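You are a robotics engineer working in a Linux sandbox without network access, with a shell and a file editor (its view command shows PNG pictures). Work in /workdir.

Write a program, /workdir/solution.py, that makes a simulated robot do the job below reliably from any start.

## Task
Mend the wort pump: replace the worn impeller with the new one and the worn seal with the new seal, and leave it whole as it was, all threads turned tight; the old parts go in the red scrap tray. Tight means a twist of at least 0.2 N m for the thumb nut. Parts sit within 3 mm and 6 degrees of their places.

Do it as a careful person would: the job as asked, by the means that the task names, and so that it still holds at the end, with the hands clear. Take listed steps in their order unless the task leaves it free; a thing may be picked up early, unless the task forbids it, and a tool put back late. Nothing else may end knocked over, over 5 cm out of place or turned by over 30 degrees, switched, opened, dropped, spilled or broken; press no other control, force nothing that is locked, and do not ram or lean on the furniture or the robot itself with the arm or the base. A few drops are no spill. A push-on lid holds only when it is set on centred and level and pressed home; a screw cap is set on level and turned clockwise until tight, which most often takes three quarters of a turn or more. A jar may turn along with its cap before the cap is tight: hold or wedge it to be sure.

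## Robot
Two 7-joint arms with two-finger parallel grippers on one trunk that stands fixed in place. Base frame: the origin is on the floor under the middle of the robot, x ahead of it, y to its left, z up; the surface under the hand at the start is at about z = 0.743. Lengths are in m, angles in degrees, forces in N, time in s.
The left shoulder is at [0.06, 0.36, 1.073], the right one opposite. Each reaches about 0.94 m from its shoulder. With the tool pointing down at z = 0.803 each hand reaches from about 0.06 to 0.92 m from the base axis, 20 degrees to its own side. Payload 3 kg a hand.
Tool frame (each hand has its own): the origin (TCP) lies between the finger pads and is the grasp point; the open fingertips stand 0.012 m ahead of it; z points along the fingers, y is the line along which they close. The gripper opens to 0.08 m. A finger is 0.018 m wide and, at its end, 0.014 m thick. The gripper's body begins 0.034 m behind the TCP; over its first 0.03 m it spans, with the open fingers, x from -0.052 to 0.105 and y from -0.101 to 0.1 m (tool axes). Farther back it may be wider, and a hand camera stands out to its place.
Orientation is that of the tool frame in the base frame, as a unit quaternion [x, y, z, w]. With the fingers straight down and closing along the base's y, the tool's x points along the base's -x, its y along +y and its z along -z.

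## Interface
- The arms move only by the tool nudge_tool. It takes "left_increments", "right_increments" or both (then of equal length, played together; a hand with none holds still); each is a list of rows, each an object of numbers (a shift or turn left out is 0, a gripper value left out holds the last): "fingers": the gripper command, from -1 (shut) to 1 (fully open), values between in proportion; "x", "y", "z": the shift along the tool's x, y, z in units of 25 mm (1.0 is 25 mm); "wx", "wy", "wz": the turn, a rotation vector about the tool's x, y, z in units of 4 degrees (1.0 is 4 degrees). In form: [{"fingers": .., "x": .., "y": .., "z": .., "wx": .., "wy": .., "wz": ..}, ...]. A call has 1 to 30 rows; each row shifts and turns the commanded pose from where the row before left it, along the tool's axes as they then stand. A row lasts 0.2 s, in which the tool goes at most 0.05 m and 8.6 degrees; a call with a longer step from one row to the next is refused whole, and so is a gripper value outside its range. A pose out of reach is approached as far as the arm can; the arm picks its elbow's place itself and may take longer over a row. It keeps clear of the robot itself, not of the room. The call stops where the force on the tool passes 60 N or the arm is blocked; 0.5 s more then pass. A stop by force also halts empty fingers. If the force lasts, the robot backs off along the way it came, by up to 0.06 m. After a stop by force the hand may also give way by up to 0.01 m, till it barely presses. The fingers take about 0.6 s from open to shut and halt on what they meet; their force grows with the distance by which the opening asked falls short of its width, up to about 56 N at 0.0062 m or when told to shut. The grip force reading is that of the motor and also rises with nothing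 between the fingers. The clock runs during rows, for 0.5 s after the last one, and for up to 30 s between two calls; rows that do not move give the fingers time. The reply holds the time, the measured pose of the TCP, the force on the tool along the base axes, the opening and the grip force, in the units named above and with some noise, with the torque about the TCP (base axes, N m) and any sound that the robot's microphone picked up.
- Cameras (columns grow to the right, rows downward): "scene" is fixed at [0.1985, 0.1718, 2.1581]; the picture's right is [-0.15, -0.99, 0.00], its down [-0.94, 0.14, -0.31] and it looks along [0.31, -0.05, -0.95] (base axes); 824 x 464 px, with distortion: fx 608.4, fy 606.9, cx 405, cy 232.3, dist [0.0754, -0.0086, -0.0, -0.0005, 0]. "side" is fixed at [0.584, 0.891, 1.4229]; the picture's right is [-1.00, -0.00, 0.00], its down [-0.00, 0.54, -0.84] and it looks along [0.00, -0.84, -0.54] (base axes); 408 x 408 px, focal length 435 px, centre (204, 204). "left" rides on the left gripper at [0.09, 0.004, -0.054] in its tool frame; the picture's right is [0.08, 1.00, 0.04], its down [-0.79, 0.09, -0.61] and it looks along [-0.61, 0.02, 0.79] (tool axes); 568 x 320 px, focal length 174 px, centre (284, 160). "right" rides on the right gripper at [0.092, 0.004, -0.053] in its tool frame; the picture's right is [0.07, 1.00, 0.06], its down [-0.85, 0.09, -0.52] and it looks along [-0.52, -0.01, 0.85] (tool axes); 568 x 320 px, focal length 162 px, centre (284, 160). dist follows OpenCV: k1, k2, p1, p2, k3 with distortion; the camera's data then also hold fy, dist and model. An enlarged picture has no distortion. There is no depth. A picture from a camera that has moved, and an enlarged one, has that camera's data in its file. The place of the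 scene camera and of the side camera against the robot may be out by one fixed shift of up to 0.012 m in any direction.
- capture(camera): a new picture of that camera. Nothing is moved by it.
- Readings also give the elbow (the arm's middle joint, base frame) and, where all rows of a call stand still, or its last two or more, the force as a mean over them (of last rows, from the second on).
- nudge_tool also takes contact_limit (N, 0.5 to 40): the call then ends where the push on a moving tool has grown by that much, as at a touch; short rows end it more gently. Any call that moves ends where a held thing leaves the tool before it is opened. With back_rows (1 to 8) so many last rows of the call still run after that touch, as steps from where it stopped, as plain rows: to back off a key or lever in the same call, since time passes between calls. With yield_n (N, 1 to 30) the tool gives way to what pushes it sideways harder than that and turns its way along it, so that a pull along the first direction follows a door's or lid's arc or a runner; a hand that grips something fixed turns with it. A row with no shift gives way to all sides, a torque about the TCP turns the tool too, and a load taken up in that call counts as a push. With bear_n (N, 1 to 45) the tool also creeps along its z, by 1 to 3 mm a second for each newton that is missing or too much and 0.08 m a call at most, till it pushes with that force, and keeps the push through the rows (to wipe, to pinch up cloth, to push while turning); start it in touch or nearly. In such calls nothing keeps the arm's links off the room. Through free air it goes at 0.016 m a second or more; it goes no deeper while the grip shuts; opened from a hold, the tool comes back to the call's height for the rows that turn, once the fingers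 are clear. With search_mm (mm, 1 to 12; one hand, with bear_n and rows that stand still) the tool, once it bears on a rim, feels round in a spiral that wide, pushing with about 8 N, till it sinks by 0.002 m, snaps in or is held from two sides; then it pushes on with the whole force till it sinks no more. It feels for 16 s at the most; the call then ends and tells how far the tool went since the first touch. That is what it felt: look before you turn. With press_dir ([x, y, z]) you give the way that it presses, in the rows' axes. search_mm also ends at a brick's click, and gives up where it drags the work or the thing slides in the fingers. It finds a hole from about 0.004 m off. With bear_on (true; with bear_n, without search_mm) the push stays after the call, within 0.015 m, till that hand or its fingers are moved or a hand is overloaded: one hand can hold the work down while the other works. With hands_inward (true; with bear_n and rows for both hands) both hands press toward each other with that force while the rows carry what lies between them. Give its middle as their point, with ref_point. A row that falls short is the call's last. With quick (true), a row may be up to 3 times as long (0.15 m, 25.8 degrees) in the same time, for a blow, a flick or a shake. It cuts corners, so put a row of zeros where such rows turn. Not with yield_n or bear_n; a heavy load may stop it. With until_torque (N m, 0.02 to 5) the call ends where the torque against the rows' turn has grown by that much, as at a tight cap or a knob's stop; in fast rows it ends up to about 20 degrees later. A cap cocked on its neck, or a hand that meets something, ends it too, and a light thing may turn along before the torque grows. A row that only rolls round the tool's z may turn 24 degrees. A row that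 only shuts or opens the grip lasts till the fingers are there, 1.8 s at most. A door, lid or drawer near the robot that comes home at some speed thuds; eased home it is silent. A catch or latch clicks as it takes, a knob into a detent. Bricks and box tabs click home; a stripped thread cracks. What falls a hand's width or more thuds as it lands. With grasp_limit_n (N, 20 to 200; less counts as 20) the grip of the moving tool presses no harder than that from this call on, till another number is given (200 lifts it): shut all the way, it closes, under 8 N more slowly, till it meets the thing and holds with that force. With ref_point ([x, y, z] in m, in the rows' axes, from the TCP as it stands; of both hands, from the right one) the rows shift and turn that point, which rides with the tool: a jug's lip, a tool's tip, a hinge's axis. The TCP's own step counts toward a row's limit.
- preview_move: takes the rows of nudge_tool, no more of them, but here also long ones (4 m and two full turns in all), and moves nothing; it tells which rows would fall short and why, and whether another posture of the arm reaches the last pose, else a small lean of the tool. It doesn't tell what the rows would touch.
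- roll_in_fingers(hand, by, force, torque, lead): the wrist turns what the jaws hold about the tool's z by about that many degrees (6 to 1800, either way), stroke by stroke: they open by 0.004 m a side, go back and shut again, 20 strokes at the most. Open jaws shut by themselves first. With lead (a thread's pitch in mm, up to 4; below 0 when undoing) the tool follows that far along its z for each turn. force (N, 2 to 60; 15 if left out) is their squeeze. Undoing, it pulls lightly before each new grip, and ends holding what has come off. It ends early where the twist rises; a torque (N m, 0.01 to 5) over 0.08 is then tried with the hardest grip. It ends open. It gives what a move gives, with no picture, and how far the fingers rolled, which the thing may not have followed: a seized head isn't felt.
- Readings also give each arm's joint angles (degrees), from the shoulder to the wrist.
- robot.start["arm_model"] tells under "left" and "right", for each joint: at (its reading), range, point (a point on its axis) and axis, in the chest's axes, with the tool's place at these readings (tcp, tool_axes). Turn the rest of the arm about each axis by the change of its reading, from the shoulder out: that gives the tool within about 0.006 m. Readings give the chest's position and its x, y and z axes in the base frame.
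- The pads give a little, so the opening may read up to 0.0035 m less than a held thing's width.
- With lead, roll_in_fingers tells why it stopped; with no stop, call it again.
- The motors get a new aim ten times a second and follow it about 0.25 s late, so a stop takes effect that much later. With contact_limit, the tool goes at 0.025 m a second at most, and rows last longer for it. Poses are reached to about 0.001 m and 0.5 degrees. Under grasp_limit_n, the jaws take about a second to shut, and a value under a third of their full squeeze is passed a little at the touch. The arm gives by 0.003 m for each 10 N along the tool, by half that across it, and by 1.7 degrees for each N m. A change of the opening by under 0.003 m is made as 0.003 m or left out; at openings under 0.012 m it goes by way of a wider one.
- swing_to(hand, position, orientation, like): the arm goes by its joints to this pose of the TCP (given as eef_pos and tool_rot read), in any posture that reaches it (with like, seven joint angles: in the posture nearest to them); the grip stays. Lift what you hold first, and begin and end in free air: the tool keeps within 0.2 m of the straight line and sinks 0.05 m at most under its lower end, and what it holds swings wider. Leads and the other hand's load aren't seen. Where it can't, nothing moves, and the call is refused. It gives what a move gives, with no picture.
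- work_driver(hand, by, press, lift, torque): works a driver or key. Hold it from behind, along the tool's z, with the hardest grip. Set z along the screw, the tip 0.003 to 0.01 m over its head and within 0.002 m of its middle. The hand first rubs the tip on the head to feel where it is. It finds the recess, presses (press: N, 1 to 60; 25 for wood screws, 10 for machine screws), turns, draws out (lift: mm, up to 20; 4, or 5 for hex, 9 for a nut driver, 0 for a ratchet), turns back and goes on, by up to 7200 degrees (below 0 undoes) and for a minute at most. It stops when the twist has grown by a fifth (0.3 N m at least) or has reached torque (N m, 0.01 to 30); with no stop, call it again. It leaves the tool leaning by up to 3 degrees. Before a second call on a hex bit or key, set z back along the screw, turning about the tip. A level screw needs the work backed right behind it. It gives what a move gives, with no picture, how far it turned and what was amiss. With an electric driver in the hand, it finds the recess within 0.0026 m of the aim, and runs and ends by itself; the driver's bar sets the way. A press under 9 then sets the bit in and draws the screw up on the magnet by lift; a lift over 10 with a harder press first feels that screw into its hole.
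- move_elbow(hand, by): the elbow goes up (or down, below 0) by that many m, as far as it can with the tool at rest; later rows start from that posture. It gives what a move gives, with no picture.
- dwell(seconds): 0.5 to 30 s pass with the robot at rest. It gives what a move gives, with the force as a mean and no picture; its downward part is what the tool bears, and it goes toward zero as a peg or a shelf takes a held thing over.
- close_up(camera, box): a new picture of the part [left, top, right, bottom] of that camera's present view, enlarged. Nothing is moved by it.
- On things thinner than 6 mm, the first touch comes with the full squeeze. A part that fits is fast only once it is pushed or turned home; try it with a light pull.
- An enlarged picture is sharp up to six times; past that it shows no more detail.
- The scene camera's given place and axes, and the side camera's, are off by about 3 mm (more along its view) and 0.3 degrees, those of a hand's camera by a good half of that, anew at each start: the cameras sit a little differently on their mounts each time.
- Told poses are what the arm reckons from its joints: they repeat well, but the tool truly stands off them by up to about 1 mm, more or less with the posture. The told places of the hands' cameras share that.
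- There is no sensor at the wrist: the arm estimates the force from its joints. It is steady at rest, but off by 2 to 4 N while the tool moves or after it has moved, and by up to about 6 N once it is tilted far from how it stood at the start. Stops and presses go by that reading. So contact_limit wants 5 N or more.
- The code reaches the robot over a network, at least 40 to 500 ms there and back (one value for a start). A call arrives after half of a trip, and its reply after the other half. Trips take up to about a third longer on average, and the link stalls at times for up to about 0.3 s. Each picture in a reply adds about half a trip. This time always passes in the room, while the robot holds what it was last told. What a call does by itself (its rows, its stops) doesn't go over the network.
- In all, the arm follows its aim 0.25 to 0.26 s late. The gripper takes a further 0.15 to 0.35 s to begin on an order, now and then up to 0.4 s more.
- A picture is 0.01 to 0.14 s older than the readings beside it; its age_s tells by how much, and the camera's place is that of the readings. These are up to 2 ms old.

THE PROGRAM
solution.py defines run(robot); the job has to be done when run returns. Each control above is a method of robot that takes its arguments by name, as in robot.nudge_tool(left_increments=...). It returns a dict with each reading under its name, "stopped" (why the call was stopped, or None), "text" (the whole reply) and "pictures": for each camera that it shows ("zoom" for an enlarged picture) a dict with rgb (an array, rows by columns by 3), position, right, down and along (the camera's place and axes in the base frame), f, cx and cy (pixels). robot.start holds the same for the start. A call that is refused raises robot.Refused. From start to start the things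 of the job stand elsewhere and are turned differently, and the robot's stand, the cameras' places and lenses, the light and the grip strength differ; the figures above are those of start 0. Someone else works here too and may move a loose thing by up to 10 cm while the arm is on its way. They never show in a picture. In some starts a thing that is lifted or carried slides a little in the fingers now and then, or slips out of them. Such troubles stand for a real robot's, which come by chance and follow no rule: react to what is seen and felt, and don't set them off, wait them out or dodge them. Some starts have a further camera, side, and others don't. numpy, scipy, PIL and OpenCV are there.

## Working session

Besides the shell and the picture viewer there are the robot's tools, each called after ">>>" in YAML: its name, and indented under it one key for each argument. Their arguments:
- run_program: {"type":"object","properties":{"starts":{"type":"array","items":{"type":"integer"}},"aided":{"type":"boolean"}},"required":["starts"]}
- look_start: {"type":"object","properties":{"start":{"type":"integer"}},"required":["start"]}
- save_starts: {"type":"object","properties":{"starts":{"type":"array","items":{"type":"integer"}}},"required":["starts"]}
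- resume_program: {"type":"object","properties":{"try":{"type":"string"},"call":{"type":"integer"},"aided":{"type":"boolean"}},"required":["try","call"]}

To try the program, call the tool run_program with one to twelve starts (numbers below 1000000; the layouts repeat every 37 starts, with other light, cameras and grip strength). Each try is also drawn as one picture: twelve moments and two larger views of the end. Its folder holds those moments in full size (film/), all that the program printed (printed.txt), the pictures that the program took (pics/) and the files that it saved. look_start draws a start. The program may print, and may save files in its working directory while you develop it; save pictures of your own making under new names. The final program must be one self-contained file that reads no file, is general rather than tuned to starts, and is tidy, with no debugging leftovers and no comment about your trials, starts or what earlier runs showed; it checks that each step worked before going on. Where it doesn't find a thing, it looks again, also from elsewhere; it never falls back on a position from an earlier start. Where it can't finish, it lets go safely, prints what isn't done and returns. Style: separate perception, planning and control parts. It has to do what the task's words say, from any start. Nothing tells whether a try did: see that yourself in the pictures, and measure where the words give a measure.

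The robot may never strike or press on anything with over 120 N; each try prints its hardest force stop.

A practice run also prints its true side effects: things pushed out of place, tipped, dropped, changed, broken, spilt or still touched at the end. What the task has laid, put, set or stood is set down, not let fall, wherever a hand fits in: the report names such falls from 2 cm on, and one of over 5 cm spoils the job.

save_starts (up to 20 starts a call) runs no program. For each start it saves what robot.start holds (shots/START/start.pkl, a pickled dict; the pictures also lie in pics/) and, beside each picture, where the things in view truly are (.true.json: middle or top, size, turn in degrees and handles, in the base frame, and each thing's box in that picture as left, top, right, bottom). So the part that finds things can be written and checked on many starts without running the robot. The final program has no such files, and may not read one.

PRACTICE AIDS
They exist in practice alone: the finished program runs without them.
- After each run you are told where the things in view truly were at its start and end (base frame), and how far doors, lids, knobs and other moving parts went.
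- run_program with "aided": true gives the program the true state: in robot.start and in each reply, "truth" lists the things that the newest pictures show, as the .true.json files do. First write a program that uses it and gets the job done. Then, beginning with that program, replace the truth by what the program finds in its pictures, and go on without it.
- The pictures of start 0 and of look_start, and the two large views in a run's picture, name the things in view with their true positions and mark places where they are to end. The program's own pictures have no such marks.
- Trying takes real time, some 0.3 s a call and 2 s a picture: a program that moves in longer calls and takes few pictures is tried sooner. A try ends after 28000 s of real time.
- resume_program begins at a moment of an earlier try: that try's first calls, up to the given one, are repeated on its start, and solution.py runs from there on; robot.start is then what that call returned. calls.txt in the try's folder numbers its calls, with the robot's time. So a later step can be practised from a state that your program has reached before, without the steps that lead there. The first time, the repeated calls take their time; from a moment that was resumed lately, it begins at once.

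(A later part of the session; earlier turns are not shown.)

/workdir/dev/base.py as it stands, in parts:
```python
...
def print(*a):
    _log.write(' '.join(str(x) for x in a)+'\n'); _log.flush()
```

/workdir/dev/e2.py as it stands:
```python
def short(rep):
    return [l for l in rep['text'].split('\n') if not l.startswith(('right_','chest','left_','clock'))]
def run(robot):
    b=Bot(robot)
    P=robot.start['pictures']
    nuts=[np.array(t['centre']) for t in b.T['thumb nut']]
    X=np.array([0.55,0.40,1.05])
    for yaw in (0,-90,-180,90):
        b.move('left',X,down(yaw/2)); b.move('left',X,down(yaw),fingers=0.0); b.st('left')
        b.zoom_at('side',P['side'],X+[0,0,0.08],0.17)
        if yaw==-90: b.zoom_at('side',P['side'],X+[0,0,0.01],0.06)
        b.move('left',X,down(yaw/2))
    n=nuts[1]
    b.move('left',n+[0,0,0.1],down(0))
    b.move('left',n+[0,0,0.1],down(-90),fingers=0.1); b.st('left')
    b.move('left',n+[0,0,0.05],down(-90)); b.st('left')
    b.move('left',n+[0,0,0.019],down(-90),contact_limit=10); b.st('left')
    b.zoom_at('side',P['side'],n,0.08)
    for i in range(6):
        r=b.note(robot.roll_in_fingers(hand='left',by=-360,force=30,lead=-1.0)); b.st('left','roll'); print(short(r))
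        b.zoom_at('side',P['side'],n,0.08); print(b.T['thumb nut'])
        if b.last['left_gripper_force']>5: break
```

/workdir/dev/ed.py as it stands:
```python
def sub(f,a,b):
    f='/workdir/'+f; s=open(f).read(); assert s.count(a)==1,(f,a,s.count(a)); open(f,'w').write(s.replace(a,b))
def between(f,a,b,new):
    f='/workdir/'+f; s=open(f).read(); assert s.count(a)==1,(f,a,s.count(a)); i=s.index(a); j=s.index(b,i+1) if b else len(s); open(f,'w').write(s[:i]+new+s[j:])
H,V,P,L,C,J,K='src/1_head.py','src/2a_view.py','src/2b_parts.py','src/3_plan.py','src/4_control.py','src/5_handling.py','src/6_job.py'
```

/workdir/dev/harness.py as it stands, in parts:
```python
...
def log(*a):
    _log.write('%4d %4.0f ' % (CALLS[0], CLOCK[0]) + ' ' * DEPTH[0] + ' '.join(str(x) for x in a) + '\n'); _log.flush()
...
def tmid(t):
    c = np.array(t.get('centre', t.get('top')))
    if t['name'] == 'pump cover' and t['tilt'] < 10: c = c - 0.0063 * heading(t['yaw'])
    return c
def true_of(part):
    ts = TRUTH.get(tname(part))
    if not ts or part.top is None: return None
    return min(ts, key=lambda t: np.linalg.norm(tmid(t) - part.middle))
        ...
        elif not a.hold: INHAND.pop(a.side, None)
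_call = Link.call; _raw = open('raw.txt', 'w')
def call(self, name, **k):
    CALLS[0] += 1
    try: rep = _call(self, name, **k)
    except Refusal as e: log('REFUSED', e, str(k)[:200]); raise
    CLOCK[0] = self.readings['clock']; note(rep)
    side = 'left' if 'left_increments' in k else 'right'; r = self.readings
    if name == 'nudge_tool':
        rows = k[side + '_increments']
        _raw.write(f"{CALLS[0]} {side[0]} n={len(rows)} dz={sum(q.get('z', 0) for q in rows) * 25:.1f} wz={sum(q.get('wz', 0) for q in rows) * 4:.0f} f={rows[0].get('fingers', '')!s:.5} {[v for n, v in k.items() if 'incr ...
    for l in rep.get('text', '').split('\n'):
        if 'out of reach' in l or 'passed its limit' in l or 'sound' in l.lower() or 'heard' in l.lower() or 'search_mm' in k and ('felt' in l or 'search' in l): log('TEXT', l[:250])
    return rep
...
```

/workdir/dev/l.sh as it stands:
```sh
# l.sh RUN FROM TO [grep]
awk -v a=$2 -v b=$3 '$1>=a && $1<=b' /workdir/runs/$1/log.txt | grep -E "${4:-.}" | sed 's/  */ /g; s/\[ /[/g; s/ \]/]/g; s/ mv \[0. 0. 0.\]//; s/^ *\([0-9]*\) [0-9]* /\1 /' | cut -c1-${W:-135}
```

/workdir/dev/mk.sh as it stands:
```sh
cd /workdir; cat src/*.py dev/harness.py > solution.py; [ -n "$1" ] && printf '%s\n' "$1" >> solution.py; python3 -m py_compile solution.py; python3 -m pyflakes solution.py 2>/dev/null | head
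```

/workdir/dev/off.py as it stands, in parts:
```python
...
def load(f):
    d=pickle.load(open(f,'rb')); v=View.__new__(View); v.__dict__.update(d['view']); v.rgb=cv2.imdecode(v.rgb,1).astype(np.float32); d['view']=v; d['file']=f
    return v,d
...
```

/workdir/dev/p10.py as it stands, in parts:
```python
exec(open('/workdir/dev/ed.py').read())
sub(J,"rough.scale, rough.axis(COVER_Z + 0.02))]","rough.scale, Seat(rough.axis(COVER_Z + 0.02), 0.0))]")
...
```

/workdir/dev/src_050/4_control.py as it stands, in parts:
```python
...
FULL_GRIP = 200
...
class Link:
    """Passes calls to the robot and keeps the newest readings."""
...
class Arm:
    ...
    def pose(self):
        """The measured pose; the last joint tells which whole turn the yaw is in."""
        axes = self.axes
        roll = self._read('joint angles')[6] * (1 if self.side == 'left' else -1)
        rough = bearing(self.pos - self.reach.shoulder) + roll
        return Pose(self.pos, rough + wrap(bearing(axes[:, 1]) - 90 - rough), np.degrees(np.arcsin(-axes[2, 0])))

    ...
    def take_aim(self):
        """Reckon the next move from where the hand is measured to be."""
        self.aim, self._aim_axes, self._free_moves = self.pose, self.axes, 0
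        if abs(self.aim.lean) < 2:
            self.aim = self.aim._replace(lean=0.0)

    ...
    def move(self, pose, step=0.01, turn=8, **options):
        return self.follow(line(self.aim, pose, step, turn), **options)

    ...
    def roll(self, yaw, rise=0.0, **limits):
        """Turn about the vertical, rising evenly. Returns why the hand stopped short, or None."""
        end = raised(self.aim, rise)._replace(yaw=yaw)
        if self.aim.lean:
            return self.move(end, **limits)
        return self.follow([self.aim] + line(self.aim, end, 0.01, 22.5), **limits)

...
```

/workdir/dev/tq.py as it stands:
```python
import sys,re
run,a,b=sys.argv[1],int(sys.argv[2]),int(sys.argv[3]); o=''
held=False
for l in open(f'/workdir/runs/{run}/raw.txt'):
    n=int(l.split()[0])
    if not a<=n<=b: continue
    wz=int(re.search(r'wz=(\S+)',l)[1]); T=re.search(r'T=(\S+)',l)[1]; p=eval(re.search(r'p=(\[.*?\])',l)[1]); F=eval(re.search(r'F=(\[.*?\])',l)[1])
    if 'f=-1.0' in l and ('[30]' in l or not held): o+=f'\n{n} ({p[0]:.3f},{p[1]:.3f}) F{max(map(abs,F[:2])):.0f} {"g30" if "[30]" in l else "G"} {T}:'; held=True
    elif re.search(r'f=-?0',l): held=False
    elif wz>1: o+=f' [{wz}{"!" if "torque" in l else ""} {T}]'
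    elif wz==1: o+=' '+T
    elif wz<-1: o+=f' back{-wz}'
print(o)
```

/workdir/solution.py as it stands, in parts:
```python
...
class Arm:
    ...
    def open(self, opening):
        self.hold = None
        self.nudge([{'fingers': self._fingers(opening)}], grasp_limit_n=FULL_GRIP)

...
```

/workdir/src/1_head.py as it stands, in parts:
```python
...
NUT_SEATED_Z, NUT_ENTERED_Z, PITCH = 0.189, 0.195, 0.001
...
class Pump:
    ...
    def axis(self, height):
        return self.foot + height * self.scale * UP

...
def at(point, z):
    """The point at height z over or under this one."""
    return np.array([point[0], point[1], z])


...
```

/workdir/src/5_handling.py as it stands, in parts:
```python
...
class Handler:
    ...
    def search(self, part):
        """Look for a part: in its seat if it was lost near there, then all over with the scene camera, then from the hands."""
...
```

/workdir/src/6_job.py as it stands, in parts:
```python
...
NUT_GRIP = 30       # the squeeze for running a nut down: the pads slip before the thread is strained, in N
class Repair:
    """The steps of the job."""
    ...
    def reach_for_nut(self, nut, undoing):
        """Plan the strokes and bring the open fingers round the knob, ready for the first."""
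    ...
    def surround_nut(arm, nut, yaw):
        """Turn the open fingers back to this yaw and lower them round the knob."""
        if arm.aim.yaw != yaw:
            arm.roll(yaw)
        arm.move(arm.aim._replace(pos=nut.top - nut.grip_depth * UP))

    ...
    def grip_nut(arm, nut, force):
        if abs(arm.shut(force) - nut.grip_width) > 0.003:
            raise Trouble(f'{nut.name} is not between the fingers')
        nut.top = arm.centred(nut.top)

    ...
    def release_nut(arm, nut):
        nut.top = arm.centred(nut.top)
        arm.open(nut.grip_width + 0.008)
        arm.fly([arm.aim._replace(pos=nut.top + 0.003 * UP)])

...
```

```bash
cd /workdir && python3 dev/tq.py 051_start25 667 1062; sh dev/l.sh 051_start25 667 1062 | cut -c1-80 | head -30
```

```text
674 (0.705,0.320) F2 g30 -0.05: [285 -0.15] back285
680 (0.705,0.320) F3 g30 -0.1: [285 -0.29] back285
686 (0.705,0.320) F2 g30 -0.24: [285 0.2] back285 -0.14 -0.1 -0.11 -0.13 -0.03
697 (0.705,0.321) F4 G -0.1: 0.09 0.09 0.09 0.17 0.14 0.06
704 (0.705,0.321) F1 g30 -0.01: [274 0.18] back285 -0.02 -0.02 -0.05 -0.03 -0.04
715 (0.705,0.321) F1 G -0.04: 0.02 -0.04 0.13 0.11 0.02 0.2
722 (0.705,0.320) F2 g30 0.05: [274 -0.08] back285 -0.06 -0.11 -0.11 -0.09 -0.1
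733 (0.705,0.321) F2 G 0.01: 0.09 0.13 0.17 0.09 0.01 0.2
740 (0.705,0.320) F2 g30 0.09: [274 0.15] back285 0.02 0.09 0.04 0.11 0.07
751 (0.705,0.320) F2 G 0.13: 0.37 0.37 0.36 0.41 0.25 0.33
758 (0.705,0.321) F1 g30 0.14: [274 0.39] back285 -0.21 -0.2 -0.26 -0.28 -0.25
769 (0.705,0.321) F1 G 0.0: -0.13 -0.21 -0.03 0.0 0.36
782 (0.765,0.250) F2 g30 0.05: [285 0.35] back285
788 (0.765,0.250) F1 g30 -0.09: [285 0.27] back285
794 (0.765,0.250) F3 g30 -0.06: [285 -0.06] back285 0.08 0.03 -0.05 -0.03 -0.11
805 (0.765,0.249) F2 G -0.05: 0.1 0.16 0.16 0.36 0.11 0.19
812 (0.765,0.249) F2 g30 -0.02: [274 0.04] back285 -0.22 -0.23 -0.2 -0.18 -0.2
823 (0.765,0.250) F2 G 0.01: -0.24 -0.06 0.1 -0.01 0.02 0.01
830 (0.765,0.250) F1 g30 -0.07: [274 -0.06] back285 -0.02 -0.04 -0.08 -0.11 -0.09
841 (0.765,0.250) F1 G -0.02: 0.11 0.14 0.11 0.16 0.15 0.12
848 (0.765,0.250) F0 g30 -0.01: [274 0.35] back285 -0.19 -0.16 -0.2 -0.25 -0.24
859 (0.765,0.250) F1 G -0.29: 0.02 0.03 0.06 0.08 0.1 0.11
866 (0.765,0.250) F1 g30 0.01: [274 0.01] back285 -0.19 -0.23 -0.24 -0.17 -0.12
877 (0.765,0.250) F1 G -0.18: 0.14 0.15 0.09 0.07 0.14 0.12
884 (0.765,0.250) F1 g30 -0.03: [274 0.29] back285 -0.08 -0.06 -0.08 -0.05 -0.04
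895 (0.765,0.250) F2 G 0.05: 0.37 0.38 0.37 0.31 0.39 0.39
902 (0.765,0.250) F4 g30 0.12: [274 0.14] back285 -0.16 -0.21 -0.19 -0.16 -0.19
913 (0.765,0.250) F3 G -0.11: -0.04 0.0 0.03 -0.04 0.02 0.05
920 (0.765,0.250) F3 g30 -0.02: [274 0.23]
932 (0.705,0.321) F1 g30 0.08: [285 0.26] back285 -0.17 -0.16 -0.14 -0.18 -0.1
943 (0.705,0.321) F1 G -0.07: 0.19 0.21 0.21 0.19 0.15 0.07
950 (0.705,0.321) F0 g30 -0.02: [274 0.03] back285 -0.22 -0.27 -0.3 -0.29 -0.32
961 (0.705,0.321) F2 G -0.25: -0.05 -0.05 -0.08 -0.02 0.03 -0.04
968 (0.705,0.321) F2 g30 -0.22: [274 -0.01] back285 -0.11 -0.14 -0.09 -0.13 -0.18
979 (0.705,0.321) F1 G -0.17: 0.1 0.13 -0.12 -0.06 0.05 0.12
986 (0.705,0.321) F1 g30 -0.19: [274 0.1] back285 -0.04 -0.09 -0.07 -0.09 -0.14
997 (0.705,0.320) F2 G -0.19: 0.19 0.14 0.15 0.08 0.01 0.05
1004 (0.705,0.321) F1 g30 -0.1: [274 -0.04] back285 -0.24 -0.18 -0.23 -0.28 -0.25
1015 (0.705,0.321) F3 G -0.24: -0.01 -0.16 -0.08 -0.13 -0.1 -0.13
1022 (0.705,0.321) F3 g30 -0.22: [274 -0.05] back285 0.1 0.14 0.13 0.11 0.08
1033 (0.705,0.321) F1 G 0.09: 0.43 0.32 0.37 0.27 0.21 0.3
1040 (0.705,0.321) F2 g30 0.19: [274 0.0] back285 -0.17 -0.2 -0.24 -0.2 -0.19
1051 (0.705,0.322) F3 G -0.17: 0.08 -0.05 -0.04 0.0 0.13 0.12
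1058 (0.705,0.322) F2 g30 0.1: [274 0.27]
667 wind_down False nut 3 [0.667 0.236 0.931] tilt 0/0 ERR [0. -0.8 -0.4] 
667 ===== tighten the nuts
703 is_tight False l y84 l0 w27.4 nut 1 [0.705 0.321 0.929] tilt 0/0 ERR [-0.9 -
721 is_tight False l y84 l0 w27.4 nut 1 [0.705 0.321 0.929] tilt 0/0 ERR [-0.9 -
739 is_tight False l y84 l0 w28.0 nut 1 [0.705 0.321 0.929] tilt 0/0 ERR [-0.8 -
757 is_tight False l y84 l0 w28.0 nut 1 [0.705 0.321 0.929] tilt 0/0 ERR [-1.2 -
774 is_tight True l y85 l0 w27.4 nut 1 [0.705 0.321 0.929] tilt 0/1 ERR [-0.9 -0
776 wind_down True nut 1 [0.705 0.321 0.929] tilt 0/0 ERR [-0.9 -0.3 1.] 
811 is_tight False l y79 l0 w27.9 nut 2 [0.765 0.25 0.929] tilt 0/0 ERR [-0.5 -1
829 is_tight False l y79 l0 w27.4 nut 2 [0.766 0.25 0.929] tilt 0/0 ERR [-0.5 -0
847 is_tight False l y79 l0 w27.4 nut 2 [0.765 0.25 0.929] tilt 0/0 ERR [-0.7 -0
865 is_tight False l y79 l0 w27.4 nut 2 [0.765 0.25 0.929] tilt 0/0 ERR [-0.8 -0
883 is_tight False l y79 l0 w27.9 nut 2 [0.765 0.25 0.929] tilt 0/0 ERR [-0.7 -0
901 is_tight False l y79 l0 w27.4 nut 2 [0.765 0.25 0.929] tilt 0/0 ERR [-0.6 -0
919 is_tight False l y79 l0 w27.4 nut 2 [0.765 0.25 0.929] tilt 0/0 ERR [-0.8 -0
923 wind_down False nut 2 [0.765 0.25 0.929] tilt 0/0 ERR [-0.8 -0.6 -0.] 
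923 TROUBLE nut 2 does not get tight
926 ===== tighten the nuts
949 is_tight False l y84 l0 w27.9 nut 1 [0.705 0.321 0.929] tilt 0/1 ERR [-1. -0
967 is_tight False l y84 l0 w28.1 nut 1 [0.705 0.321 0.929] tilt 0/1 ERR [-1. -0
985 is_tight False l y84 l0 w28.0 nut 1 [0.705 0.321 0.929] tilt 0/1 ERR [-0.9 -
1003 is_tight False l y84 l0 w27.9 nut 1 [0.705 0.321 0.929] tilt 0/1 ERR [-0.7 
1021 is_tight False l y84 l0 w27.9 nut 1 [0.705 0.321 0.929] tilt 0/1 ERR [-0.8 
1039 is_tight False l y84 l0 w27.4 nut 1 [0.705 0.321 0.929] tilt 0/1 ERR [-0.8 
1057 is_tight False l y84 l0 w27.3 nut 1 [0.705 0.321 0.929] tilt 0/1 ERR [-0.6 
1061 wind_down False nut 1 [0.705 0.321 0.929] tilt 0/1 ERR [-0.7 -0.2 1.] 
1061 TROUBLE nut 1 does not get tight
```

```bash
cd /workdir && ls runs/051_start25 | head -30; awk '$1>=826 && $1<=868' runs/051_start25/raw.txt | cut -c1-175
```

```text
calls.txt
film
film.png
log.txt
pics
printed.txt
raw.txt
rec.pkl
solution.py
state_0.pkl
state_1064.pkl
state_1227.pkl
state_1365.pkl
state_147.pkl
state_1591.pkl
state_230.pkl
state_249.pkl
state_272.pkl
state_32.pkl
state_358.pkl
state_403.pkl
state_448.pkl
state_474.pkl
state_527.pkl
state_580.pkl
state_599.pkl
state_667.pkl
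state_89.pkl
state_926.pkl
826 l n=1 dz=0.0 wz=1 f= [] p=[0.7655, 0.25, 0.9474] F=[-0.3, -2.4, 0.0] T=0.1 w=0.0274 q=[-3 37 15 97] 
827 l n=1 dz=0.0 wz=1 f= [] p=[0.7655, 0.25, 0.9474] F=[-0.9, -2.2, 0.1] T=-0.01 w=0.0274 q=[-3 37 15 96] 
828 l n=1 dz=0.0 wz=1 f= [] p=[0.7655, 0.25, 0.9474] F=[-1.4, -2.0, -0.2] T=0.02 w=0.0274 q=[-3 37 15 95] 
829 l n=1 dz=0.0 wz=1 f= [] p=[0.7655, 0.25, 0.9474] F=[-1.3, -0.4, 0.3] T=0.01 w=0.0274 q=[-3 37 15 94] 
830 l n=1 dz=0.0 wz=0 f=-1.0 [30] p=[0.7655, 0.25, 0.9474] F=[-1.3, -0.7, 0.2] T=-0.07 w=0.0274 q=[-3 37 15 94] 
831 l n=14 dz=0.8 wz=274 f= [] p=[0.7659, 0.2501, 0.947] F=[-1.3, -2.2, 0.2] T=-0.06 w=0.028 q=[ -31   53   58 -163] 
832 l n=1 dz=0.0 wz=0 f=-0.10 [200] p=[0.7656, 0.2503, 0.9461] F=[-0.5, -2.3, -0.7] T=-0.15 w=0.036 q=[ -31   53   58 -164] 
833 l n=1 dz=-5.9 wz=0 f= [] p=[0.7656, 0.2502, 0.9525] F=[0.6, -0.6, -0.8] T=-0.2 w=0.036 q=[ -31   52   58 -164] 
834 l n=14 dz=0.0 wz=-285 f= [] p=[0.766, 0.2499, 0.9527] F=[-0.4, 0.0, -1.7] T=-0.06 w=0.036 q=[ -2  37  14 104] 
835 l n=1 dz=5.0 wz=0 f= [] p=[0.7654, 0.2501, 0.947] F=[-0.9, -0.8, -3.7] T=-0.02 w=0.036 q=[ -2  37  14 104] 
836 l n=1 dz=0.0 wz=1 f= [] p=[0.7653, 0.2502, 0.947] F=[-0.7, -1.1, -4.1] T=-0.02 w=0.036 q=[ -2  37  14 103] 
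837 l n=1 dz=0.0 wz=1 f= [] p=[0.7653, 0.25, 0.9471] F=[-0.1, -3.0, -3.4] T=-0.04 w=0.0358 q=[ -2  37  14 102] 
838 l n=1 dz=0.0 wz=1 f= [] p=[0.7654, 0.2497, 0.9472] F=[0.3, -2.8, -3.6] T=-0.08 w=0.0358 q=[ -2  37  14 101] 
839 l n=1 dz=0.0 wz=1 f= [] p=[0.7655, 0.2496, 0.9472] F=[1.2, -2.4, -3.0] T=-0.11 w=0.0358 q=[ -2  37  14 100] 
840 l n=1 dz=0.0 wz=1 f= [] p=[0.7655, 0.2495, 0.9476] F=[0.2, -1.7, -1.9] T=-0.09 w=0.0358 q=[-2 37 14 99] 
841 l n=1 dz=0.0 wz=0 f=-1.0 [200] p=[0.7653, 0.2498, 0.9476] F=[-1.1, -0.9, -1.0] T=-0.02 w=0.0274 q=[-2 37 14 99] 
842 l n=1 dz=0.0 wz=1 f= [] p=[0.7653, 0.2498, 0.9476] F=[-1.0, -2.2, -1.1] T=0.11 w=0.0274 q=[-2 37 14 99] 
843 l n=1 dz=0.0 wz=1 f= [] p=[0.7653, 0.2498, 0.9476] F=[-0.8, -1.7, -1.7] T=0.14 w=0.0274 q=[-2 37 15 98] 
844 l n=1 dz=0.0 wz=1 f= [] p=[0.7653, 0.2498, 0.9476] F=[0.1, -1.1, -1.6] T=0.11 w=0.0274 q=[-3 37 15 97] 
845 l n=1 dz=0.0 wz=1 f= [] p=[0.7653, 0.2499, 0.9476] F=[-0.5, -0.7, -1.0] T=0.16 w=0.0274 q=[-3 37 15 96] 
846 l n=1 dz=0.0 wz=1 f= [] p=[0.7653, 0.2499, 0.9476] F=[0.1, -0.4, -1.0] T=0.15 w=0.0274 q=[-3 37 15 95] 
847 l n=1 dz=0.0 wz=1 f= [] p=[0.7653, 0.2499, 0.9476] F=[0.6, 0.1, -0.6] T=0.12 w=0.0274 q=[-3 37 15 94] 
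848 l n=1 dz=0.0 wz=0 f=-1.0 [30] p=[0.7653, 0.2499, 0.9476] F=[0.3, -0.1, -0.4] T=-0.01 w=0.0274 q=[-3 37 15 94] 
849 l n=14 dz=0.8 wz=274 f= [] p=[0.7653, 0.2503, 0.9461] F=[0.4, -1.9, 2.0] T=0.35 w=0.0279 q=[ -32   54   59 -163] 
850 l n=1 dz=0.0 wz=0 f=-0.10 [200] p=[0.7651, 0.2501, 0.9456] F=[-0.9, -1.9, -0.5] T=0.05 w=0.0358 q=[ -32   54   59 -163] 
851 l n=1 dz=-5.9 wz=0 f= [] p=[0.7652, 0.2504, 0.9518] F=[-1.8, -2.2, -1.1] T=0.04 w=0.0358 q=[ -32   53   59 -163] 
852 l n=14 dz=0.0 wz=-285 f= [] p=[0.7654, 0.2498, 0.9518] F=[-2.0, -2.4, -1.9] T=-0.16 w=0.0358 q=[ -2  37  14 104] 
853 l n=1 dz=3.0 wz=0 f= [] p=[0.7653, 0.2498, 0.9485] F=[-1.4, -1.6, -1.9] T=-0.18 w=0.0358 q=[ -2  37  14 104] 
854 l n=1 dz=0.0 wz=1 f= [] p=[0.7653, 0.2498, 0.9488] F=[-1.0, -1.7, -2.4] T=-0.19 w=0.0358 q=[ -2  37  14 103] 
855 l n=1 dz=0.0 wz=1 f= [] p=[0.7653, 0.2498, 0.9487] F=[-0.3, -2.0, -2.7] T=-0.16 w=0.0358 q=[ -2  37  14 102] 
856 l n=1 dz=0.0 wz=1 f= [] p=[0.7653, 0.2498, 0.9486] F=[-0.2, -1.3, -2.2] T=-0.2 w=0.0358 q=[ -2  37  14 101] 
857 l n=1 dz=0.0 wz=1 f= [] p=[0.7653, 0.2499, 0.9486] F=[-0.6, -1.0, -2.6] T=-0.25 w=0.0358 q=[ -2  37  14 100] 
858 l n=1 dz=0.0 wz=1 f= [] p=[0.7653, 0.2499, 0.9485] F=[-0.9, -1.2, -1.8] T=-0.24 w=0.0358 q=[-2 37 15 99] 
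859 l n=1 dz=0.0 wz=0 f=-1.0 [200] p=[0.7652, 0.2498, 0.9484] F=[-1.4, -1.3, -1.8] T=-0.29 w=0.0274 q=[-2 37 15 99] 
860 l n=1 dz=0.0 wz=1 f= [] p=[0.7652, 0.2498, 0.9484] F=[-1.3, -1.6, -0.9] T=0.02 w=0.0274 q=[-3 37 15 99] 
861 l n=1 dz=0.0 wz=1 f= [] p=[0.7652, 0.2498, 0.9484] F=[-1.2, -2.3, -1.9] T=0.03 w=0.0274 q=[-3 37 15 98] 
862 l n=1 dz=0.0 wz=1 f= [] p=[0.7652, 0.2498, 0.9484] F=[-0.9, -2.1, -1.1] T=0.06 w=0.0274 q=[-3 37 15 97] 
863 l n=1 dz=0.0 wz=1 f= [] p=[0.7652, 0.2498, 0.9484] F=[-1.3, -1.8, -1.5] T=0.08 w=0.0274 q=[-3 37 15 96] 
864 l n=1 dz=0.0 wz=1 f= [] p=[0.7652, 0.2498, 0.9484] F=[-1.6, -1.2, -0.8] T=0.1 w=0.0274 q=[-3 37 15 95] 
865 l n=1 dz=0.0 wz=1 f= [] p=[0.7651, 0.2499, 0.9484] F=[-1.3, -0.8, -1.1] T=0.11 w=0.0274 q=[-3 37 15 94] 
866 l n=1 dz=0.0 wz=0 f=-1.0 [30] p=[0.7651, 0.2499, 0.9484] F=[-1.4, -0.7, -1.1] T=0.01 w=0.0274 q=[-3 37 15 94] 
867 l n=14 dz=0.8 wz=274 f= [] p=[0.7653, 0.2503, 0.9486] F=[-0.9, 0.5, 0.2] T=0.01 w=0.0276 q=[ -32   53   58 -163] 
868 l n=1 dz=0.0 wz=0 f=-0.10 [200] p=[0.7653, 0.2505, 0.9471] F=[0.6, -0.1, -2.5] T=-0.05 w=0.0356 q=[ -32   53   58 -164] 
```

```bash
cd /workdir && python3 dev/tq.py 051_start25 1365 1600; python3 dev/tq.py 051_start23 600 900; sed -n 835,842p runs/051_start25/calls.txt | cut -c1-300
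```

```text
1371 (0.705,0.320) F2 g30 -0.01: [285 0.25] back285 -0.1 -0.07 -0.12 -0.2 -0.17
1382 (0.705,0.320) F0 G -0.19: 0.12 0.13 0.21 0.24 0.18 0.35
1389 (0.705,0.321) F1 g30 0.1: [274 0.26] back285 -0.12 -0.13 -0.22 -0.21 -0.21
1400 (0.705,0.320) F1 G -0.17: 0.08 0.14 0.18 0.15 0.22 0.36
1414 (0.765,0.250) F2 g30 -0.09: [285 0.38] back285 -0.16 -0.17 -0.18 -0.25 -0.28
1425 (0.765,0.250) F4 G -0.21: 0.0 0.0 0.06 0.02 0.04 0.11
1432 (0.765,0.250) F2 g30 -0.09: [274 0.02] back285 -0.14 -0.11 -0.17 -0.11 -0.1
1443 (0.765,0.250) F3 G -0.1: 0.32 0.36 0.34 0.32 0.43
1456 (0.667,0.236) F1 g30 0.02: [285 -0.27] back285
1462 (0.667,0.236) F1 g30 -0.09: [285 -0.19] back285
1468 (0.667,0.236) F2 g30 -0.23: [285 0.23] back285 -0.15 -0.16 -0.12 -0.14 -0.1
1479 (0.667,0.236) F1 G -0.11: 0.31 0.3 0.19 0.12 0.14 0.13
1486 (0.667,0.236) F4 g30 -0.13: [274 0.24] back285 0.01 0.01 0.02 0.04 0.01
1497 (0.667,0.236) F3 G 0.01: 0.47 0.52 0.73
1508 (0.705,0.320) F2 g30 -0.17: [285 0.36] back285 -0.23 -0.22 -0.19 -0.23 -0.25
1519 (0.705,0.320) F1 G -0.39: 0.0 -0.02 0.16 0.15 0.26 0.32
1526 (0.705,0.321) F1 g30 0.18: [274 0.31] back285 -0.23 -0.18 -0.24 -0.16 -0.18
1537 (0.705,0.321) F2 G -0.25: 0.08 -0.02 0.18 0.28 0.28 0.42
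1551 (0.765,0.250) F2 g30 -0.08: [285 0.29] back285 -0.24 -0.22 -0.26 -0.23 -0.22
1562 (0.765,0.250) F5 G -0.38: -0.07 0.06 0.12 0.23 0.21 0.34
1576 (0.667,0.236) F2 g30 -0.18: [285 0.33] back285 -0.24 -0.26 -0.28 -0.24 -0.2
1587 (0.667,0.236) F2 G -0.22: 0.17 0.36
 -0.1 -0.09
602 (0.722,0.106) F2 g30 -0.11: [274 0.47] back285 -0.11 -0.1 -0.06 -0.07 -0.11
613 (0.722,0.107) F4 G -0.07: 0.28 0.37 0.4 0.39 0.37 0.37
620 (0.722,0.107) F2 g30 0.24: [274 0.54] back285 0.06 0.01 -0.06 0.02 0.01
631 (0.722,0.107) F1 G -0.01: 0.39 0.5 0.5 0.48 0.52 0.48
638 (0.722,0.107) F2 g30 0.31: [274 0.48] back285 -0.08 0.04 0.01 0.03 0.04
649 (0.722,0.107) F1 G 0.01: 0.43 0.58 0.64
660 (0.762,0.038) F1 g30 0.1: [285 0.36] back285
666 (0.762,0.038) F3 g30 0.05: [285 0.5] back285 -0.04 -0.03 0.01 0.0 0.07
677 (0.762,0.037) F4 G 0.09: 0.34 0.42 0.39 0.39 0.45 0.36
684 (0.762,0.037) F4 g30 0.19: [274 0.28] back285 0.04 0.06 0.08 -0.02 0.07
695 (0.762,0.038) F4 G 0.01: 0.25 0.34 0.35 0.32 0.27 0.27
702 (0.762,0.038) F4 g30 0.15: [274 0.43] back285 -0.05 0.02 -0.01 0.03 -0.04
713 (0.762,0.036) F3 G 0.09: 0.32 0.32 0.33 0.32 0.32 0.36
720 (0.762,0.037) F2 g30 0.17: [274 0.21] back285 0.03 0.07 0.1 0.1 0.11
731 (0.762,0.037) F3 G 0.04: 0.31 0.32 0.28 0.33 0.38 0.44
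738 (0.762,0.037) F2 g30 0.19: [274 0.37] back285 -0.07 -0.05 0.0 -0.01 -0.04
749 (0.762,0.037) F7 G 0.03: 0.43 0.41 0.42 0.44 0.28 0.37
756 (0.762,0.037) F5 g30 0.08: [274 0.45] back285 -0.02 0.1 0.04 0.08 0.11
767 (0.762,0.037) F5 G 0.12: 0.24 0.46 0.42 0.49 0.5 0.48
774 (0.762,0.037) F4 g30 0.13: [274 0.2] back285 0.01 -0.04 0.05 -0.02 0.04
785 (0.762,0.038) F3 G -0.05: 0.27 0.06 0.52 0.39 0.53 0.57
799 (0.677,0.041) F1 g30 0.05: [285 0.05] back285
805 (0.677,0.041) F1 g30 -0.09: [285 0.19] back285 -0.13 -0.12 -0.06 -0.05 -0.05
816 (0.677,0.041) F2 G -0.1: 0.5
825 (0.722,0.107) F1 g30 0.11: [285 0.44] back285 -0.04 -0.03 -0.06 -0.09 -0.02
836 (0.722,0.106) F1 G -0.11: 0.36 0.56
846 (0.762,0.038) F4 g30 0.07: [285 0.25] back285 -0.05 0.04 -0.01 0.0 0.04
857 (0.762,0.038) F7 G 0.09: 0.29 0.58
867 (0.677,0.041) F1 g30 0.06: [285 0.28] back285 0.03 0.02 0.02 -0.05 -0.04
878 (0.677,0.041) F1 G 0.08: 0.59
835 1731.2 s nudge_tool
836 1732.3 s nudge_tool
837 1733.4 s nudge_tool
838 1734.5 s nudge_tool
839 1735.6 s nudge_tool
840 1736.7 s nudge_tool
841 1738.0 s nudge_tool
842 1739.2 s nudge_tool
```

```bash
cd /workdir && grep -l roll_in_fingers dev/*.py runs/*/solution.py | head; cat > /tmp/a.py <<'E'
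exec(open('/workdir/dev/off.py').read())
h=open('/workdir/runs/051_start25/rec.pkl','rb')
while True:
    try: r=pickle.load(h)
    except EOFError: break
print(r['call']); 
for t in r['truth']['thumb nut']: print(t)
print(list(r['truth']))
E
python3 /tmp/a.py; cat dev/x1.py | head -40
```

```text
dev/e2.py
runs/004_start0/solution.py
626
{'name': 'thumb nut', 'centre': [0.766, 0.251, 0.931], 'size': [0.029, 0.029, 0.044], 'yaw': 34.0, 'tilt': 0, 'foot_top_z': [0.909, 0.953]}
{'name': 'thumb nut', 'centre': [0.706, 0.321, 0.931], 'size': [0.029, 0.029, 0.044], 'yaw': -3.0, 'tilt': 0, 'foot_top_z': [0.908, 0.953]}
{'name': 'thumb nut', 'centre': [0.667, 0.236, 0.996], 'size': [0.029, 0.029, 0.044], 'yaw': 76.0, 'tilt': 1, 'foot_top_z': [0.973, 1.018]}
['new impeller', 'new seal', 'pump cover', 'thumb nut', 'scrap tray', 'worn seal', 'seal rest', 'leaflet', 'red scrap tray', 'worn impeller', 'spares box']
RESUME=('040_start23',371,'fit the new seal'); UNTIL='fit the new seal'
_fs=Repair.fit_seal
def x(self):
    arm,seal=self.fitter,self.parts['new seal']; arm.take_aim(); foot=self.pump.foot.copy()
    def tr(tag):
        self.hands.cameras[arm.side].close(self.pump.axis(SPIGOT_Z),0.045); t=TRUTH['new seal'][0]
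        log(tag, mm(tmid(t)-self.pump.axis(SEAT_Z+0.0025)), t['tilt'])
    for i,(err,up,off) in enumerate((((1.2,-1,0),11,2),((1.2,0,0),15,2),((0,-1.5,0),15,2.5),((-1,1.2,0),9,2),((0,0,0),9,2.3),((0,0,0),25,4),((0,0,0),25,5),((0,0,0),25,6),((0,0,0),25,8),((0,0,0),0,0))):
        self.pump.foot=foot+np.array(err)/1000; seal.top=self.pump.axis(SPIGOT_Z); seal.fitted=True
        try: _fs(self)
        except Trouble as t: log('TROUBLE',t)
        self.pump.foot=foot; tr('done')
        if not up: break
        low=self.over_spigot(self.pump.outlet+90,SEAT_Z); self.hands.go(arm,raised(low,0.03),2*seal.radius+0.008); arm.creep(low); arm.shut(20); arm.move(raised(low,up/1000),step=0.005)
        arm.move(shifted(arm.aim,off/1000*heading(i*70.0))); arm.open(2*seal.radius+0.008); tr('reset')
Repair.fit_seal=x
```

```bash
cd /workdir && grep -n -B3 -A6 roll_in_fingers dev/e2.py | cut -c1-200 | head -40; grep -i "roll" runs/004_start0/printed.txt | cut -c1-400 | head
```

```text
17-    b.move('left',n+[0,0,0.019],down(-90),contact_limit=10); b.st('left')
18-    b.zoom_at('side',P['side'],n,0.08)
19-    for i in range(6):
20:        r=b.note(robot.roll_in_fingers(hand='left',by=-360,force=30,lead=-1.0)); b.st('left','roll'); print(short(r))
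21-        b.zoom_at('side',P['side'],n,0.08); print(b.T['thumb nut'])
22-        if b.last['left_gripper_force']>5: break
[roll] t=58.1 p=[0.6789 0.2221 0.9401] e=[-2.400e-01  8.000e-02  8.968e+01] F=[-1.0, 1.6, 0.1] T=[-0.06, 0.03, 0.17] w=0.0422 g=0.0 stop=None
['fingers rolled: -360.0', 'strokes: 3']
[roll] t=92.0 p=[0.6791 0.2226 0.9422] e=[ 0.49 -0.16 90.16] F=[0.3, 1.1, 1.1] T=[0.01, 0.16, 0.1] w=0.0422 g=0.1 stop=None
['fingers rolled: -360.0', 'strokes: 3']
[roll] t=125.9 p=[0.6787 0.2231 0.9436] e=[-8.900e-01  8.000e-02  9.016e+01] F=[-0.4, -1.1, -0.6] T=[0.01, 0.05, 0.17] w=0.0422 g=0.0 stop=None
['fingers rolled: -360.0', 'strokes: 3']
[roll] t=160.5 p=[0.6789 0.2217 0.9449] e=[ 0.65 -0.   90.49] F=[-0.4, 1.9, 0.8] T=[-0.18, -0.03, 0.1] w=0.0422 g=0.1 stop=None
['fingers rolled: -360.0', 'strokes: 3']
[roll] t=194.8 p=[0.6788 0.2221 0.9465] e=[-0.89  0.41 90.81] F=[-0.2, 1.3, 0.2] T=[-0.05, 0.17, 0.18] w=0.0418 g=0.0 stop=None
['fingers rolled: -360.0', 'strokes: 3']
```

```bash
cd /workdir && cat > dev/x1.py <<'E'
RESUME=('051_start25',926,'tighten the nuts'); UNTIL='tighten the nuts'
def x(self,names):
    nut=self.parts['nut 2']
    for a in self.hands.arms.values(): a.take_aim()
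    arm,(_,_,low,high)=self.reach_for_nut(nut,False)
    def tr(tag):
        t=true_of(nut); r=arm.link.readings
        log('X',tag,'nutyaw',t['yaw'],t['foot_top_z'][1],'hand %.1f/%.1f'%(arm.pose.yaw,arm.aim.yaw),'T',arm.twist,'w',arm.width,'g',r[arm.side+'_gripper_force'],'z',arm.pos[2], '' if 'thumb nut' in FRESH else 'stale')
    self.surround_nut(arm,nut,high); tr('open')
    self.grip_nut(arm,nut,FULL_GRIP); tr('G')
    for d in (1,1,1,1,2,2,4,4,8,8):
        arm.move(arm.aim._replace(yaw=arm.aim.yaw-d)); tr('step%d'%d)
    arm.move(arm.aim._replace(yaw=arm.aim.yaw-40),turn=4); tr('40/4')
    s=arm.move(arm.aim._replace(yaw=arm.aim.yaw-60),turn=8,until_torque=0.8); tr('60/8 ut %s'%bool(s))
    arm.link.call('dwell',seconds=1); tr('dwell')
    self.release_nut(arm,nut); tr('released')
    self.surround_nut(arm,nut,high); tr('back')
    self.grip_nut(arm,nut,NUT_GRIP); tr('g30')
    arm.roll(low); tr('rolled')
    self.release_nut(arm,nut); tr('released')
    self.surround_nut(arm,nut,high-60); tr('back')
    for i in range(2):
        r=arm.link.call('roll_in_fingers',hand=arm.side,by=200,force=30,torque=0.4,lead=1.0); arm.take_aim(); tr('rif')
        log('X',[l for l in r['text'].split('\n') if not l.startswith(('left','right','chest','clock','truth'))][:6], r['stopped'])
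Repair.tighten=x
E
sh dev/mk.sh "$(cat dev/x1.py)"
```

```text
(no output)
```

>>> resume_program:
  try: "051_start25"
  call: 926
  aided: true

```text
start 25: the program ran to its end; ended at 1941 s after 31 calls; force stops 0; side effects: the hand isn't clear of pump nut; picture: runs/052_start25/film.png
truly, at the start (base frame, m): new impeller middle [0.87, 0.382, 0.773], turned 23.0 degrees; new seal middle [0.805, 0.486, 0.769], turned -13.0 degrees; pump cover middle [0.714, 0.26, 0.933], turned -82.0 degrees; thumb nut middle [0.766, 0.251, 0.931], turned -98.0 degrees; thumb nut middle [0.706, 0.321, 0.931], turned -145.0 degrees; thumb nut middle [0.667, 0.237, 0.929], turned -140.0 degrees; scrap tray top [0.703, -0.149, 0.754], turned -68.0 degrees
truly, at the end (base frame, m): new impeller middle [0.713, 0.267, 0.894], turned 30.0 degrees; new seal middle [0.713, 0.267, 0.896], turned -28.0 degrees; pump cover middle [0.714, 0.261, 0.934], turned -82.0 degrees; thumb nut middle [0.766, 0.251, 0.929], turned -78.0 degrees; thumb nut middle [0.706, 0.321, 0.928], turned -132.0 degrees; thumb nut middle [0.667, 0.237, 0.931], turned 167.0 degrees; worn impeller middle [0.66, -0.157, 0.777], turned -67.0 degrees; worn seal middle [0.742, -0.123, 0.756], turned -46.0 degrees; scrap tray top [0.703, -0.149, 0.754], turned -68.0 degrees; seal rest middle [0.808, 0.486, 0.758], turned -102.0 degrees; leaflet middle [1.058, 0.103, 0.885], turned -66.0 degrees; red scrap tray middle [0.703, -0.149, 0.764], turned -68.0 degrees
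The pump is mended.
```

```bash
cd /workdir && W=600 sh dev/l.sh 052_start25 0 2000
```

```text
926 ===== tighten the nuts
931 X open nutyaw -56.0 0.951 hand 90.2/90.0 T -0.03 w 0.0356 g 0.1 z 0.9481 
932 X G nutyaw -56.0 0.951 hand 90.3/90.0 T 0.0 w 0.0279 g 37.2 z 0.9475 
933 X step1 nutyaw -56.0 0.951 hand 89.5/89.0 T 0.17 w 0.0279 g 37.1 z 0.9475 
934 X step1 nutyaw -56.0 0.951 hand 88.5/88.0 T 0.18 w 0.0279 g 37.3 z 0.9475 
935 X step1 nutyaw -57.0 0.951 hand 87.4/87.0 T 0.14 w 0.0279 g 36.8 z 0.9475 
936 X step1 nutyaw -57.0 0.951 hand 86.5/86.0 T 0.07 w 0.0279 g 37.5 z 0.9475 
937 X step2 nutyaw -57.0 0.951 hand 84.5/84.0 T 0.13 w 0.0276 g 37.0 z 0.9475 
938 X step2 nutyaw -58.0 0.951 hand 82.5/82.0 T 0.01 w 0.0274 g 37.0 z 0.9476 
939 X step4 nutyaw -58.0 0.951 hand 78.6/78.0 T -0.01 w 0.0274 g 37.0 z 0.9476 
940 X step4 nutyaw -59.0 0.951 hand 74.8/74.0 T 0.21 w 0.0274 g 36.9 z 0.9476 
941 X step8 nutyaw -61.0 0.951 hand 66.9/66.0 T 0.02 w 0.0276 g 36.6 z 0.9476 
942 X step8 nutyaw -62.0 0.951 hand 58.7/58.0 T 0.33 w 0.028 g 37.2 z 0.9476 
943 X 40/4 nutyaw -67.0 0.951 hand 18.5/18.0 T 0.25 w 0.0279 g 36.4 z 0.9476 
944 X 60/8 ut False nutyaw -72.0 0.951 hand -41.5/-42.0 T 0.43 w 0.028 g 36.6 z 0.9479 
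945 X dwell nutyaw -72.0 0.951 hand -41.7/-42.0 T 0.29 w 0.028 g 37.0 z 0.9479 
947 X released nutyaw -72.0 0.951 hand -41.9/-42.0 T 0.0 w 0.036 g 0.0 z 0.9528 
949 X back nutyaw -72.0 0.951 hand 90.0/90.0 T -0.17 w 0.036 g 0.1 z 0.9481 
950 X g30 nutyaw -72.0 0.951 hand 90.0/90.0 T -0.16 w 0.0276 g 26.4 z 0.9484 
951 X rolled nutyaw -78.0 0.951 hand -194.7/-195.0 T -0.14 w 0.0281 g 27.8 z 0.9488 
953 X released nutyaw -78.0 0.951 hand -194.9/-195.0 T -0.35 w 0.0361 g 0.1 z 0.953 
955 X back nutyaw -78.0 0.951 hand 30.0/30.0 T -0.15 w 0.0361 g 0.0 z 0.9489 
956 X rif nutyaw -78.0 0.951 hand 25.5/25.5 T -0.15 w 0.0426 g 0.0 z 0.949 
956 X ['fingers rolled: 1.0', 'strokes: 2', 'stopped: the twist at the wrist rose to the torque asked for'] the twist at the wrist rose to the torque asked for
957 X rif nutyaw -78.0 0.951 hand 23.8/23.8 T -0.26 w 0.0426 g 0.1 z 0.9489 
957 X ['fingers rolled: 1.0', 'strokes: 2', 'stopped: the twist at the wrist rose to the torque asked for'] the twist at the wrist rose to the torque asked for
```

```bash
cd /workdir && cat > /tmp/b.py <<'E'
import glob,re,numpy as np
for run in sorted(glob.glob('/workdir/runs/0[345]*')):
    try: L=open(run+'/log.txt').read().split('\n'); R=open(run+'/raw.txt').read().split('\n')
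    except: continue
    a=[int(l.split()[0]) for l in L if '===== put nut 1' in l]; b=[int(l.split()[0]) for l in L if '===== tighten' in l]
    if not a or not b: continue
    free=[];seq=[];cur=None;idle=[]
    for l in R:
        if not l: continue
        n=int(l.split()[0]); wz=int(re.search(r'wz=(\S+)',l)[1]); T=float(re.search(r'T=(\S+)',l)[1])
        if a[0]<n<b[0] and wz>60: free.append(T)
        if n>b[0]:
            if 'f=-1.0 [200]' in l and len(idle)>=4: cur=[]; seq.append((np.mean(idle[-4:]),cur)); idle=[]
            elif wz==1: (cur if cur is not None else idle).append(T)
            else: cur=None; idle=[]
    print(run.split('/')[-1],'free %.2f±%.2f'%(np.mean(free),np.std(free)),' '.join('%.2f/%d'%(max(c)-i,len(c)) for i,c in seq if c)[:150])
E
python3 /tmp/b.py
```

```text
040_start14 free -0.04±0.05 
040_start16 free 0.25±0.07 
051_start23 free 0.01±0.06 0.00/6 0.49/6 0.53/6 0.61/3 0.44/6 0.30/6 0.36/6 0.34/6 0.47/6 0.42/6 0.56/6 0.57/1 0.61/2 0.56/2 0.60/1
051_start25 free -0.17±0.09 0.26/6 0.24/6 0.30/6 0.33/6 0.61/5 0.40/6 0.30/6 0.24/6 0.32/6 0.34/6 0.45/6 0.24/6 0.35/6 0.33/6 0.27/6 0.29/6 0.23/6 0.32/6 0.34/6 0.56/6 0.51/6 0.1
```

```bash
cd /workdir && python3 - <<'E'
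exec(open('dev/ed.py').read())
sub('dev/harness.py',"""q={np.round(r[side + '_joint angles'])[[0, 1, 2, 6]].astype(int)} ""","""q={np.round(r[side + '_joint angles'])[[0, 1, 2, 6]].astype(int)} {nut_yaw(r[side + '_eef_pos'])}""")
sub('dev/harness.py',"_call = Link.call;","""def nut_yaw(p):
    ts = [t for t in TRUTH.get('thumb nut', []) if np.linalg.norm(tmid(t) - p) < 0.04]
    return 'ny=%.0f ' % ts[0]['yaw'] if ts else ''
_call = Link.call;""")
E
cat > dev/x1.py <<'E'
RESUME=('051_start25',926,'tighten the nuts'); UNTIL='tighten the nuts'
def x(self,names):
    nut=self.parts['nut 3']
    for a in self.hands.arms.values(): a.take_aim()
    arm,(_,_,low,high)=self.reach_for_nut(nut,False)
    def tr(tag):
        t=true_of(nut); r=arm.link.readings
        log('X',tag,'ny',t['yaw'],t['foot_top_z'][1],'hand %.1f'%(arm.pose.yaw),'T',arm.twist,'w',arm.width,'p',arm.pos)
    def rif(by,tq,force=30):
        r=arm.link.call('roll_in_fingers',hand=arm.side,by=by,force=force,torque=tq,lead=1.0); arm.take_aim()
        tr('rif %s %s '%(by,tq)+' '.join([l for l in r['text'].split('\n') if not l.startswith(('left','right','chest','clock','truth'))][:6]))
    self.surround_nut(arm,nut,high-100); tr('open')
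    for tq in (0.2,0.25,0.3,0.4): rif(40,tq)
    rif(1800,0.25); rif(1800,0.3); rif(1800,0.4); rif(400,0.6)
    self.release_nut(arm,nut); nut.top=at(nut.top,self.pump.axis(NUT_SEATED_Z)[2])
    self.surround_nut(arm,nut,high-100)
    for i in range(8):
        self.grip_nut(arm,nut,FULL_GRIP); tr('G'); arm.open(nut.grip_width+0.008); arm.roll(arm.aim.yaw-4)
Repair.tighten=x
E
sh dev/mk.sh "$(cat dev/x1.py)"
```

```text
(no output)
```

>>> resume_program:
  try: "051_start25"
  call: 926
  aided: true

```text
start 25: the program ran to its end; ended at 2065 s after 42 calls; force stops 0; side effects: the hand isn't clear of pump nut; picture: runs/053_start25/film.png
truly, at the start (base frame, m): new impeller middle [0.87, 0.382, 0.773], turned 23.0 degrees; new seal middle [0.805, 0.486, 0.769], turned -13.0 degrees; pump cover middle [0.714, 0.26, 0.933], turned -82.0 degrees; thumb nut middle [0.766, 0.251, 0.931], turned -98.0 degrees; thumb nut middle [0.706, 0.321, 0.931], turned -145.0 degrees; thumb nut middle [0.667, 0.237, 0.929], turned -140.0 degrees; scrap tray top [0.703, -0.149, 0.754], turned -68.0 degrees
truly, at the end (base frame, m): new seal middle [0.713, 0.267, 0.896], turned -29.0 degrees; pump cover middle [0.714, 0.261, 0.934], turned -83.0 degrees; thumb nut middle [0.766, 0.251, 0.929], turned -14.0 degrees; thumb nut middle [0.705, 0.321, 0.928], turned -80.0 degrees; thumb nut middle [0.667, 0.237, 0.929], turned 18.0 degrees; worn impeller middle [0.66, -0.157, 0.777], turned -67.0 degrees; worn seal middle [0.742, -0.123, 0.756], turned -46.0 degrees; scrap tray top [0.703, -0.149, 0.754], turned -68.0 degrees; seal rest middle [0.808, 0.486, 0.758], turned -102.0 degrees; leaflet middle [1.058, 0.103, 0.885], turned -66.0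 degrees; red scrap tray middle [0.703, -0.149, 0.764], turned -68.0 degrees
The pump is mended.
```

```bash
cd /workdir && awk '{print}' runs/053_start25/log.txt | sed 's/  */ /g; s/the twist at the wrist//' | cut -c1-220; tail -3 runs/052_start25/calls.txt; sed -n 926,927p runs/051_start25/calls.txt
```

```text
 926 0 ===== tighten the nuts
 932 1878 X open ny 167.0 0.953 hand -14.9 T -0.12 w 0.0356 p [0.667 0.2373 0.9506]
 933 1885 X rif 40 0.2 fingers rolled: 40.0 strokes: 1 ny 128.0 0.952 hand -54.9 T 0.08 w 0.0434 p [0.6665 0.2365 0.9517]
 934 1893 X rif 40 0.25 fingers rolled: 40.0 strokes: 1 ny 88.0 0.952 hand -94.9 T -0.03 w 0.0441 p [0.6662 0.2362 0.9521]
 935 1899 X rif 40 0.3 fingers rolled: 40.0 strokes: 1 ny 48.0 0.952 hand -134.9 T -0.02 w 0.044 p [0.6668 0.236 0.9524]
 936 1906 X rif 40 0.4 fingers rolled: 40.0 strokes: 1 ny 8.0 0.952 hand -175.0 T -0.11 w 0.044 p [0.6667 0.236 0.9523]
 937 1934 X rif 1800 0.25 fingers rolled: 181.0 strokes: 3 stopped:  rose to the torque asked for ny 179.0 0.952 hand -124.2 T -0.24 w 0.044 p [0.667 0.236 0.9528]
 938 1972 X rif 1800 0.3 fingers rolled: 115.0 strokes: 5 stopped:  rose to the torque asked for ny 59.0 0.951 hand -76.7 T -0.22 w 0.0433 p [0.667 0.2356 0.9542]
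 939 1985 X rif 1800 0.4 fingers rolled: 7.0 strokes: 2 stopped:  rose to the torque asked for ny 48.0 0.951 hand -89.0 T -0.23 w 0.0423 p [0.6669 0.2358 0.9542]
 940 2022 X rif 400 0.6 fingers rolled: 143.0 strokes: 5 stopped:  rose to the torque asked for ny 18.0 0.951 hand -91.0 T -0.18 w 0.043 p [0.6668 0.2378 0.9559]
 945 2029 X G ny 18.0 0.951 hand -14.7 T -0.24 w 0.028 p [0.6661 0.2366 0.9489]
 948 2034 X G ny 18.0 0.951 hand -18.6 T -0.14 w 0.0277 p [0.6663 0.2365 0.9492]
 951 2039 X G ny 18.0 0.951 hand -22.8 T -0.18 w 0.0274 p [0.6664 0.2366 0.949 ]
 954 2043 X G ny 18.0 0.951 hand -26.8 T -0.12 w 0.0274 p [0.6669 0.2362 0.9491]
 957 2048 X G ny 18.0 0.951 hand -30.6 T -0.16 w 0.0274 p [0.6666 0.2366 0.9491]
 960 2052 X G ny 18.0 0.951 hand -34.6 T -0.15 w 0.0279 p [0.6667 0.2364 0.9487]
 963 2057 X G ny 18.0 0.951 hand -38.6 T -0.08 w 0.0279 p [0.6668 0.2364 0.9488]
 966 2061 X G ny 18.0 0.951 hand -42.6 T -0.18 w 0.028 p [0.6671 0.2363 0.9488]
955 1915.2 s nudge_tool
956 1928.1 s roll_in_fingers
957 1940.8 s roll_in_fingers
926 1862.6 s nudge_tool
927 1869.6 s nudge_tool
```

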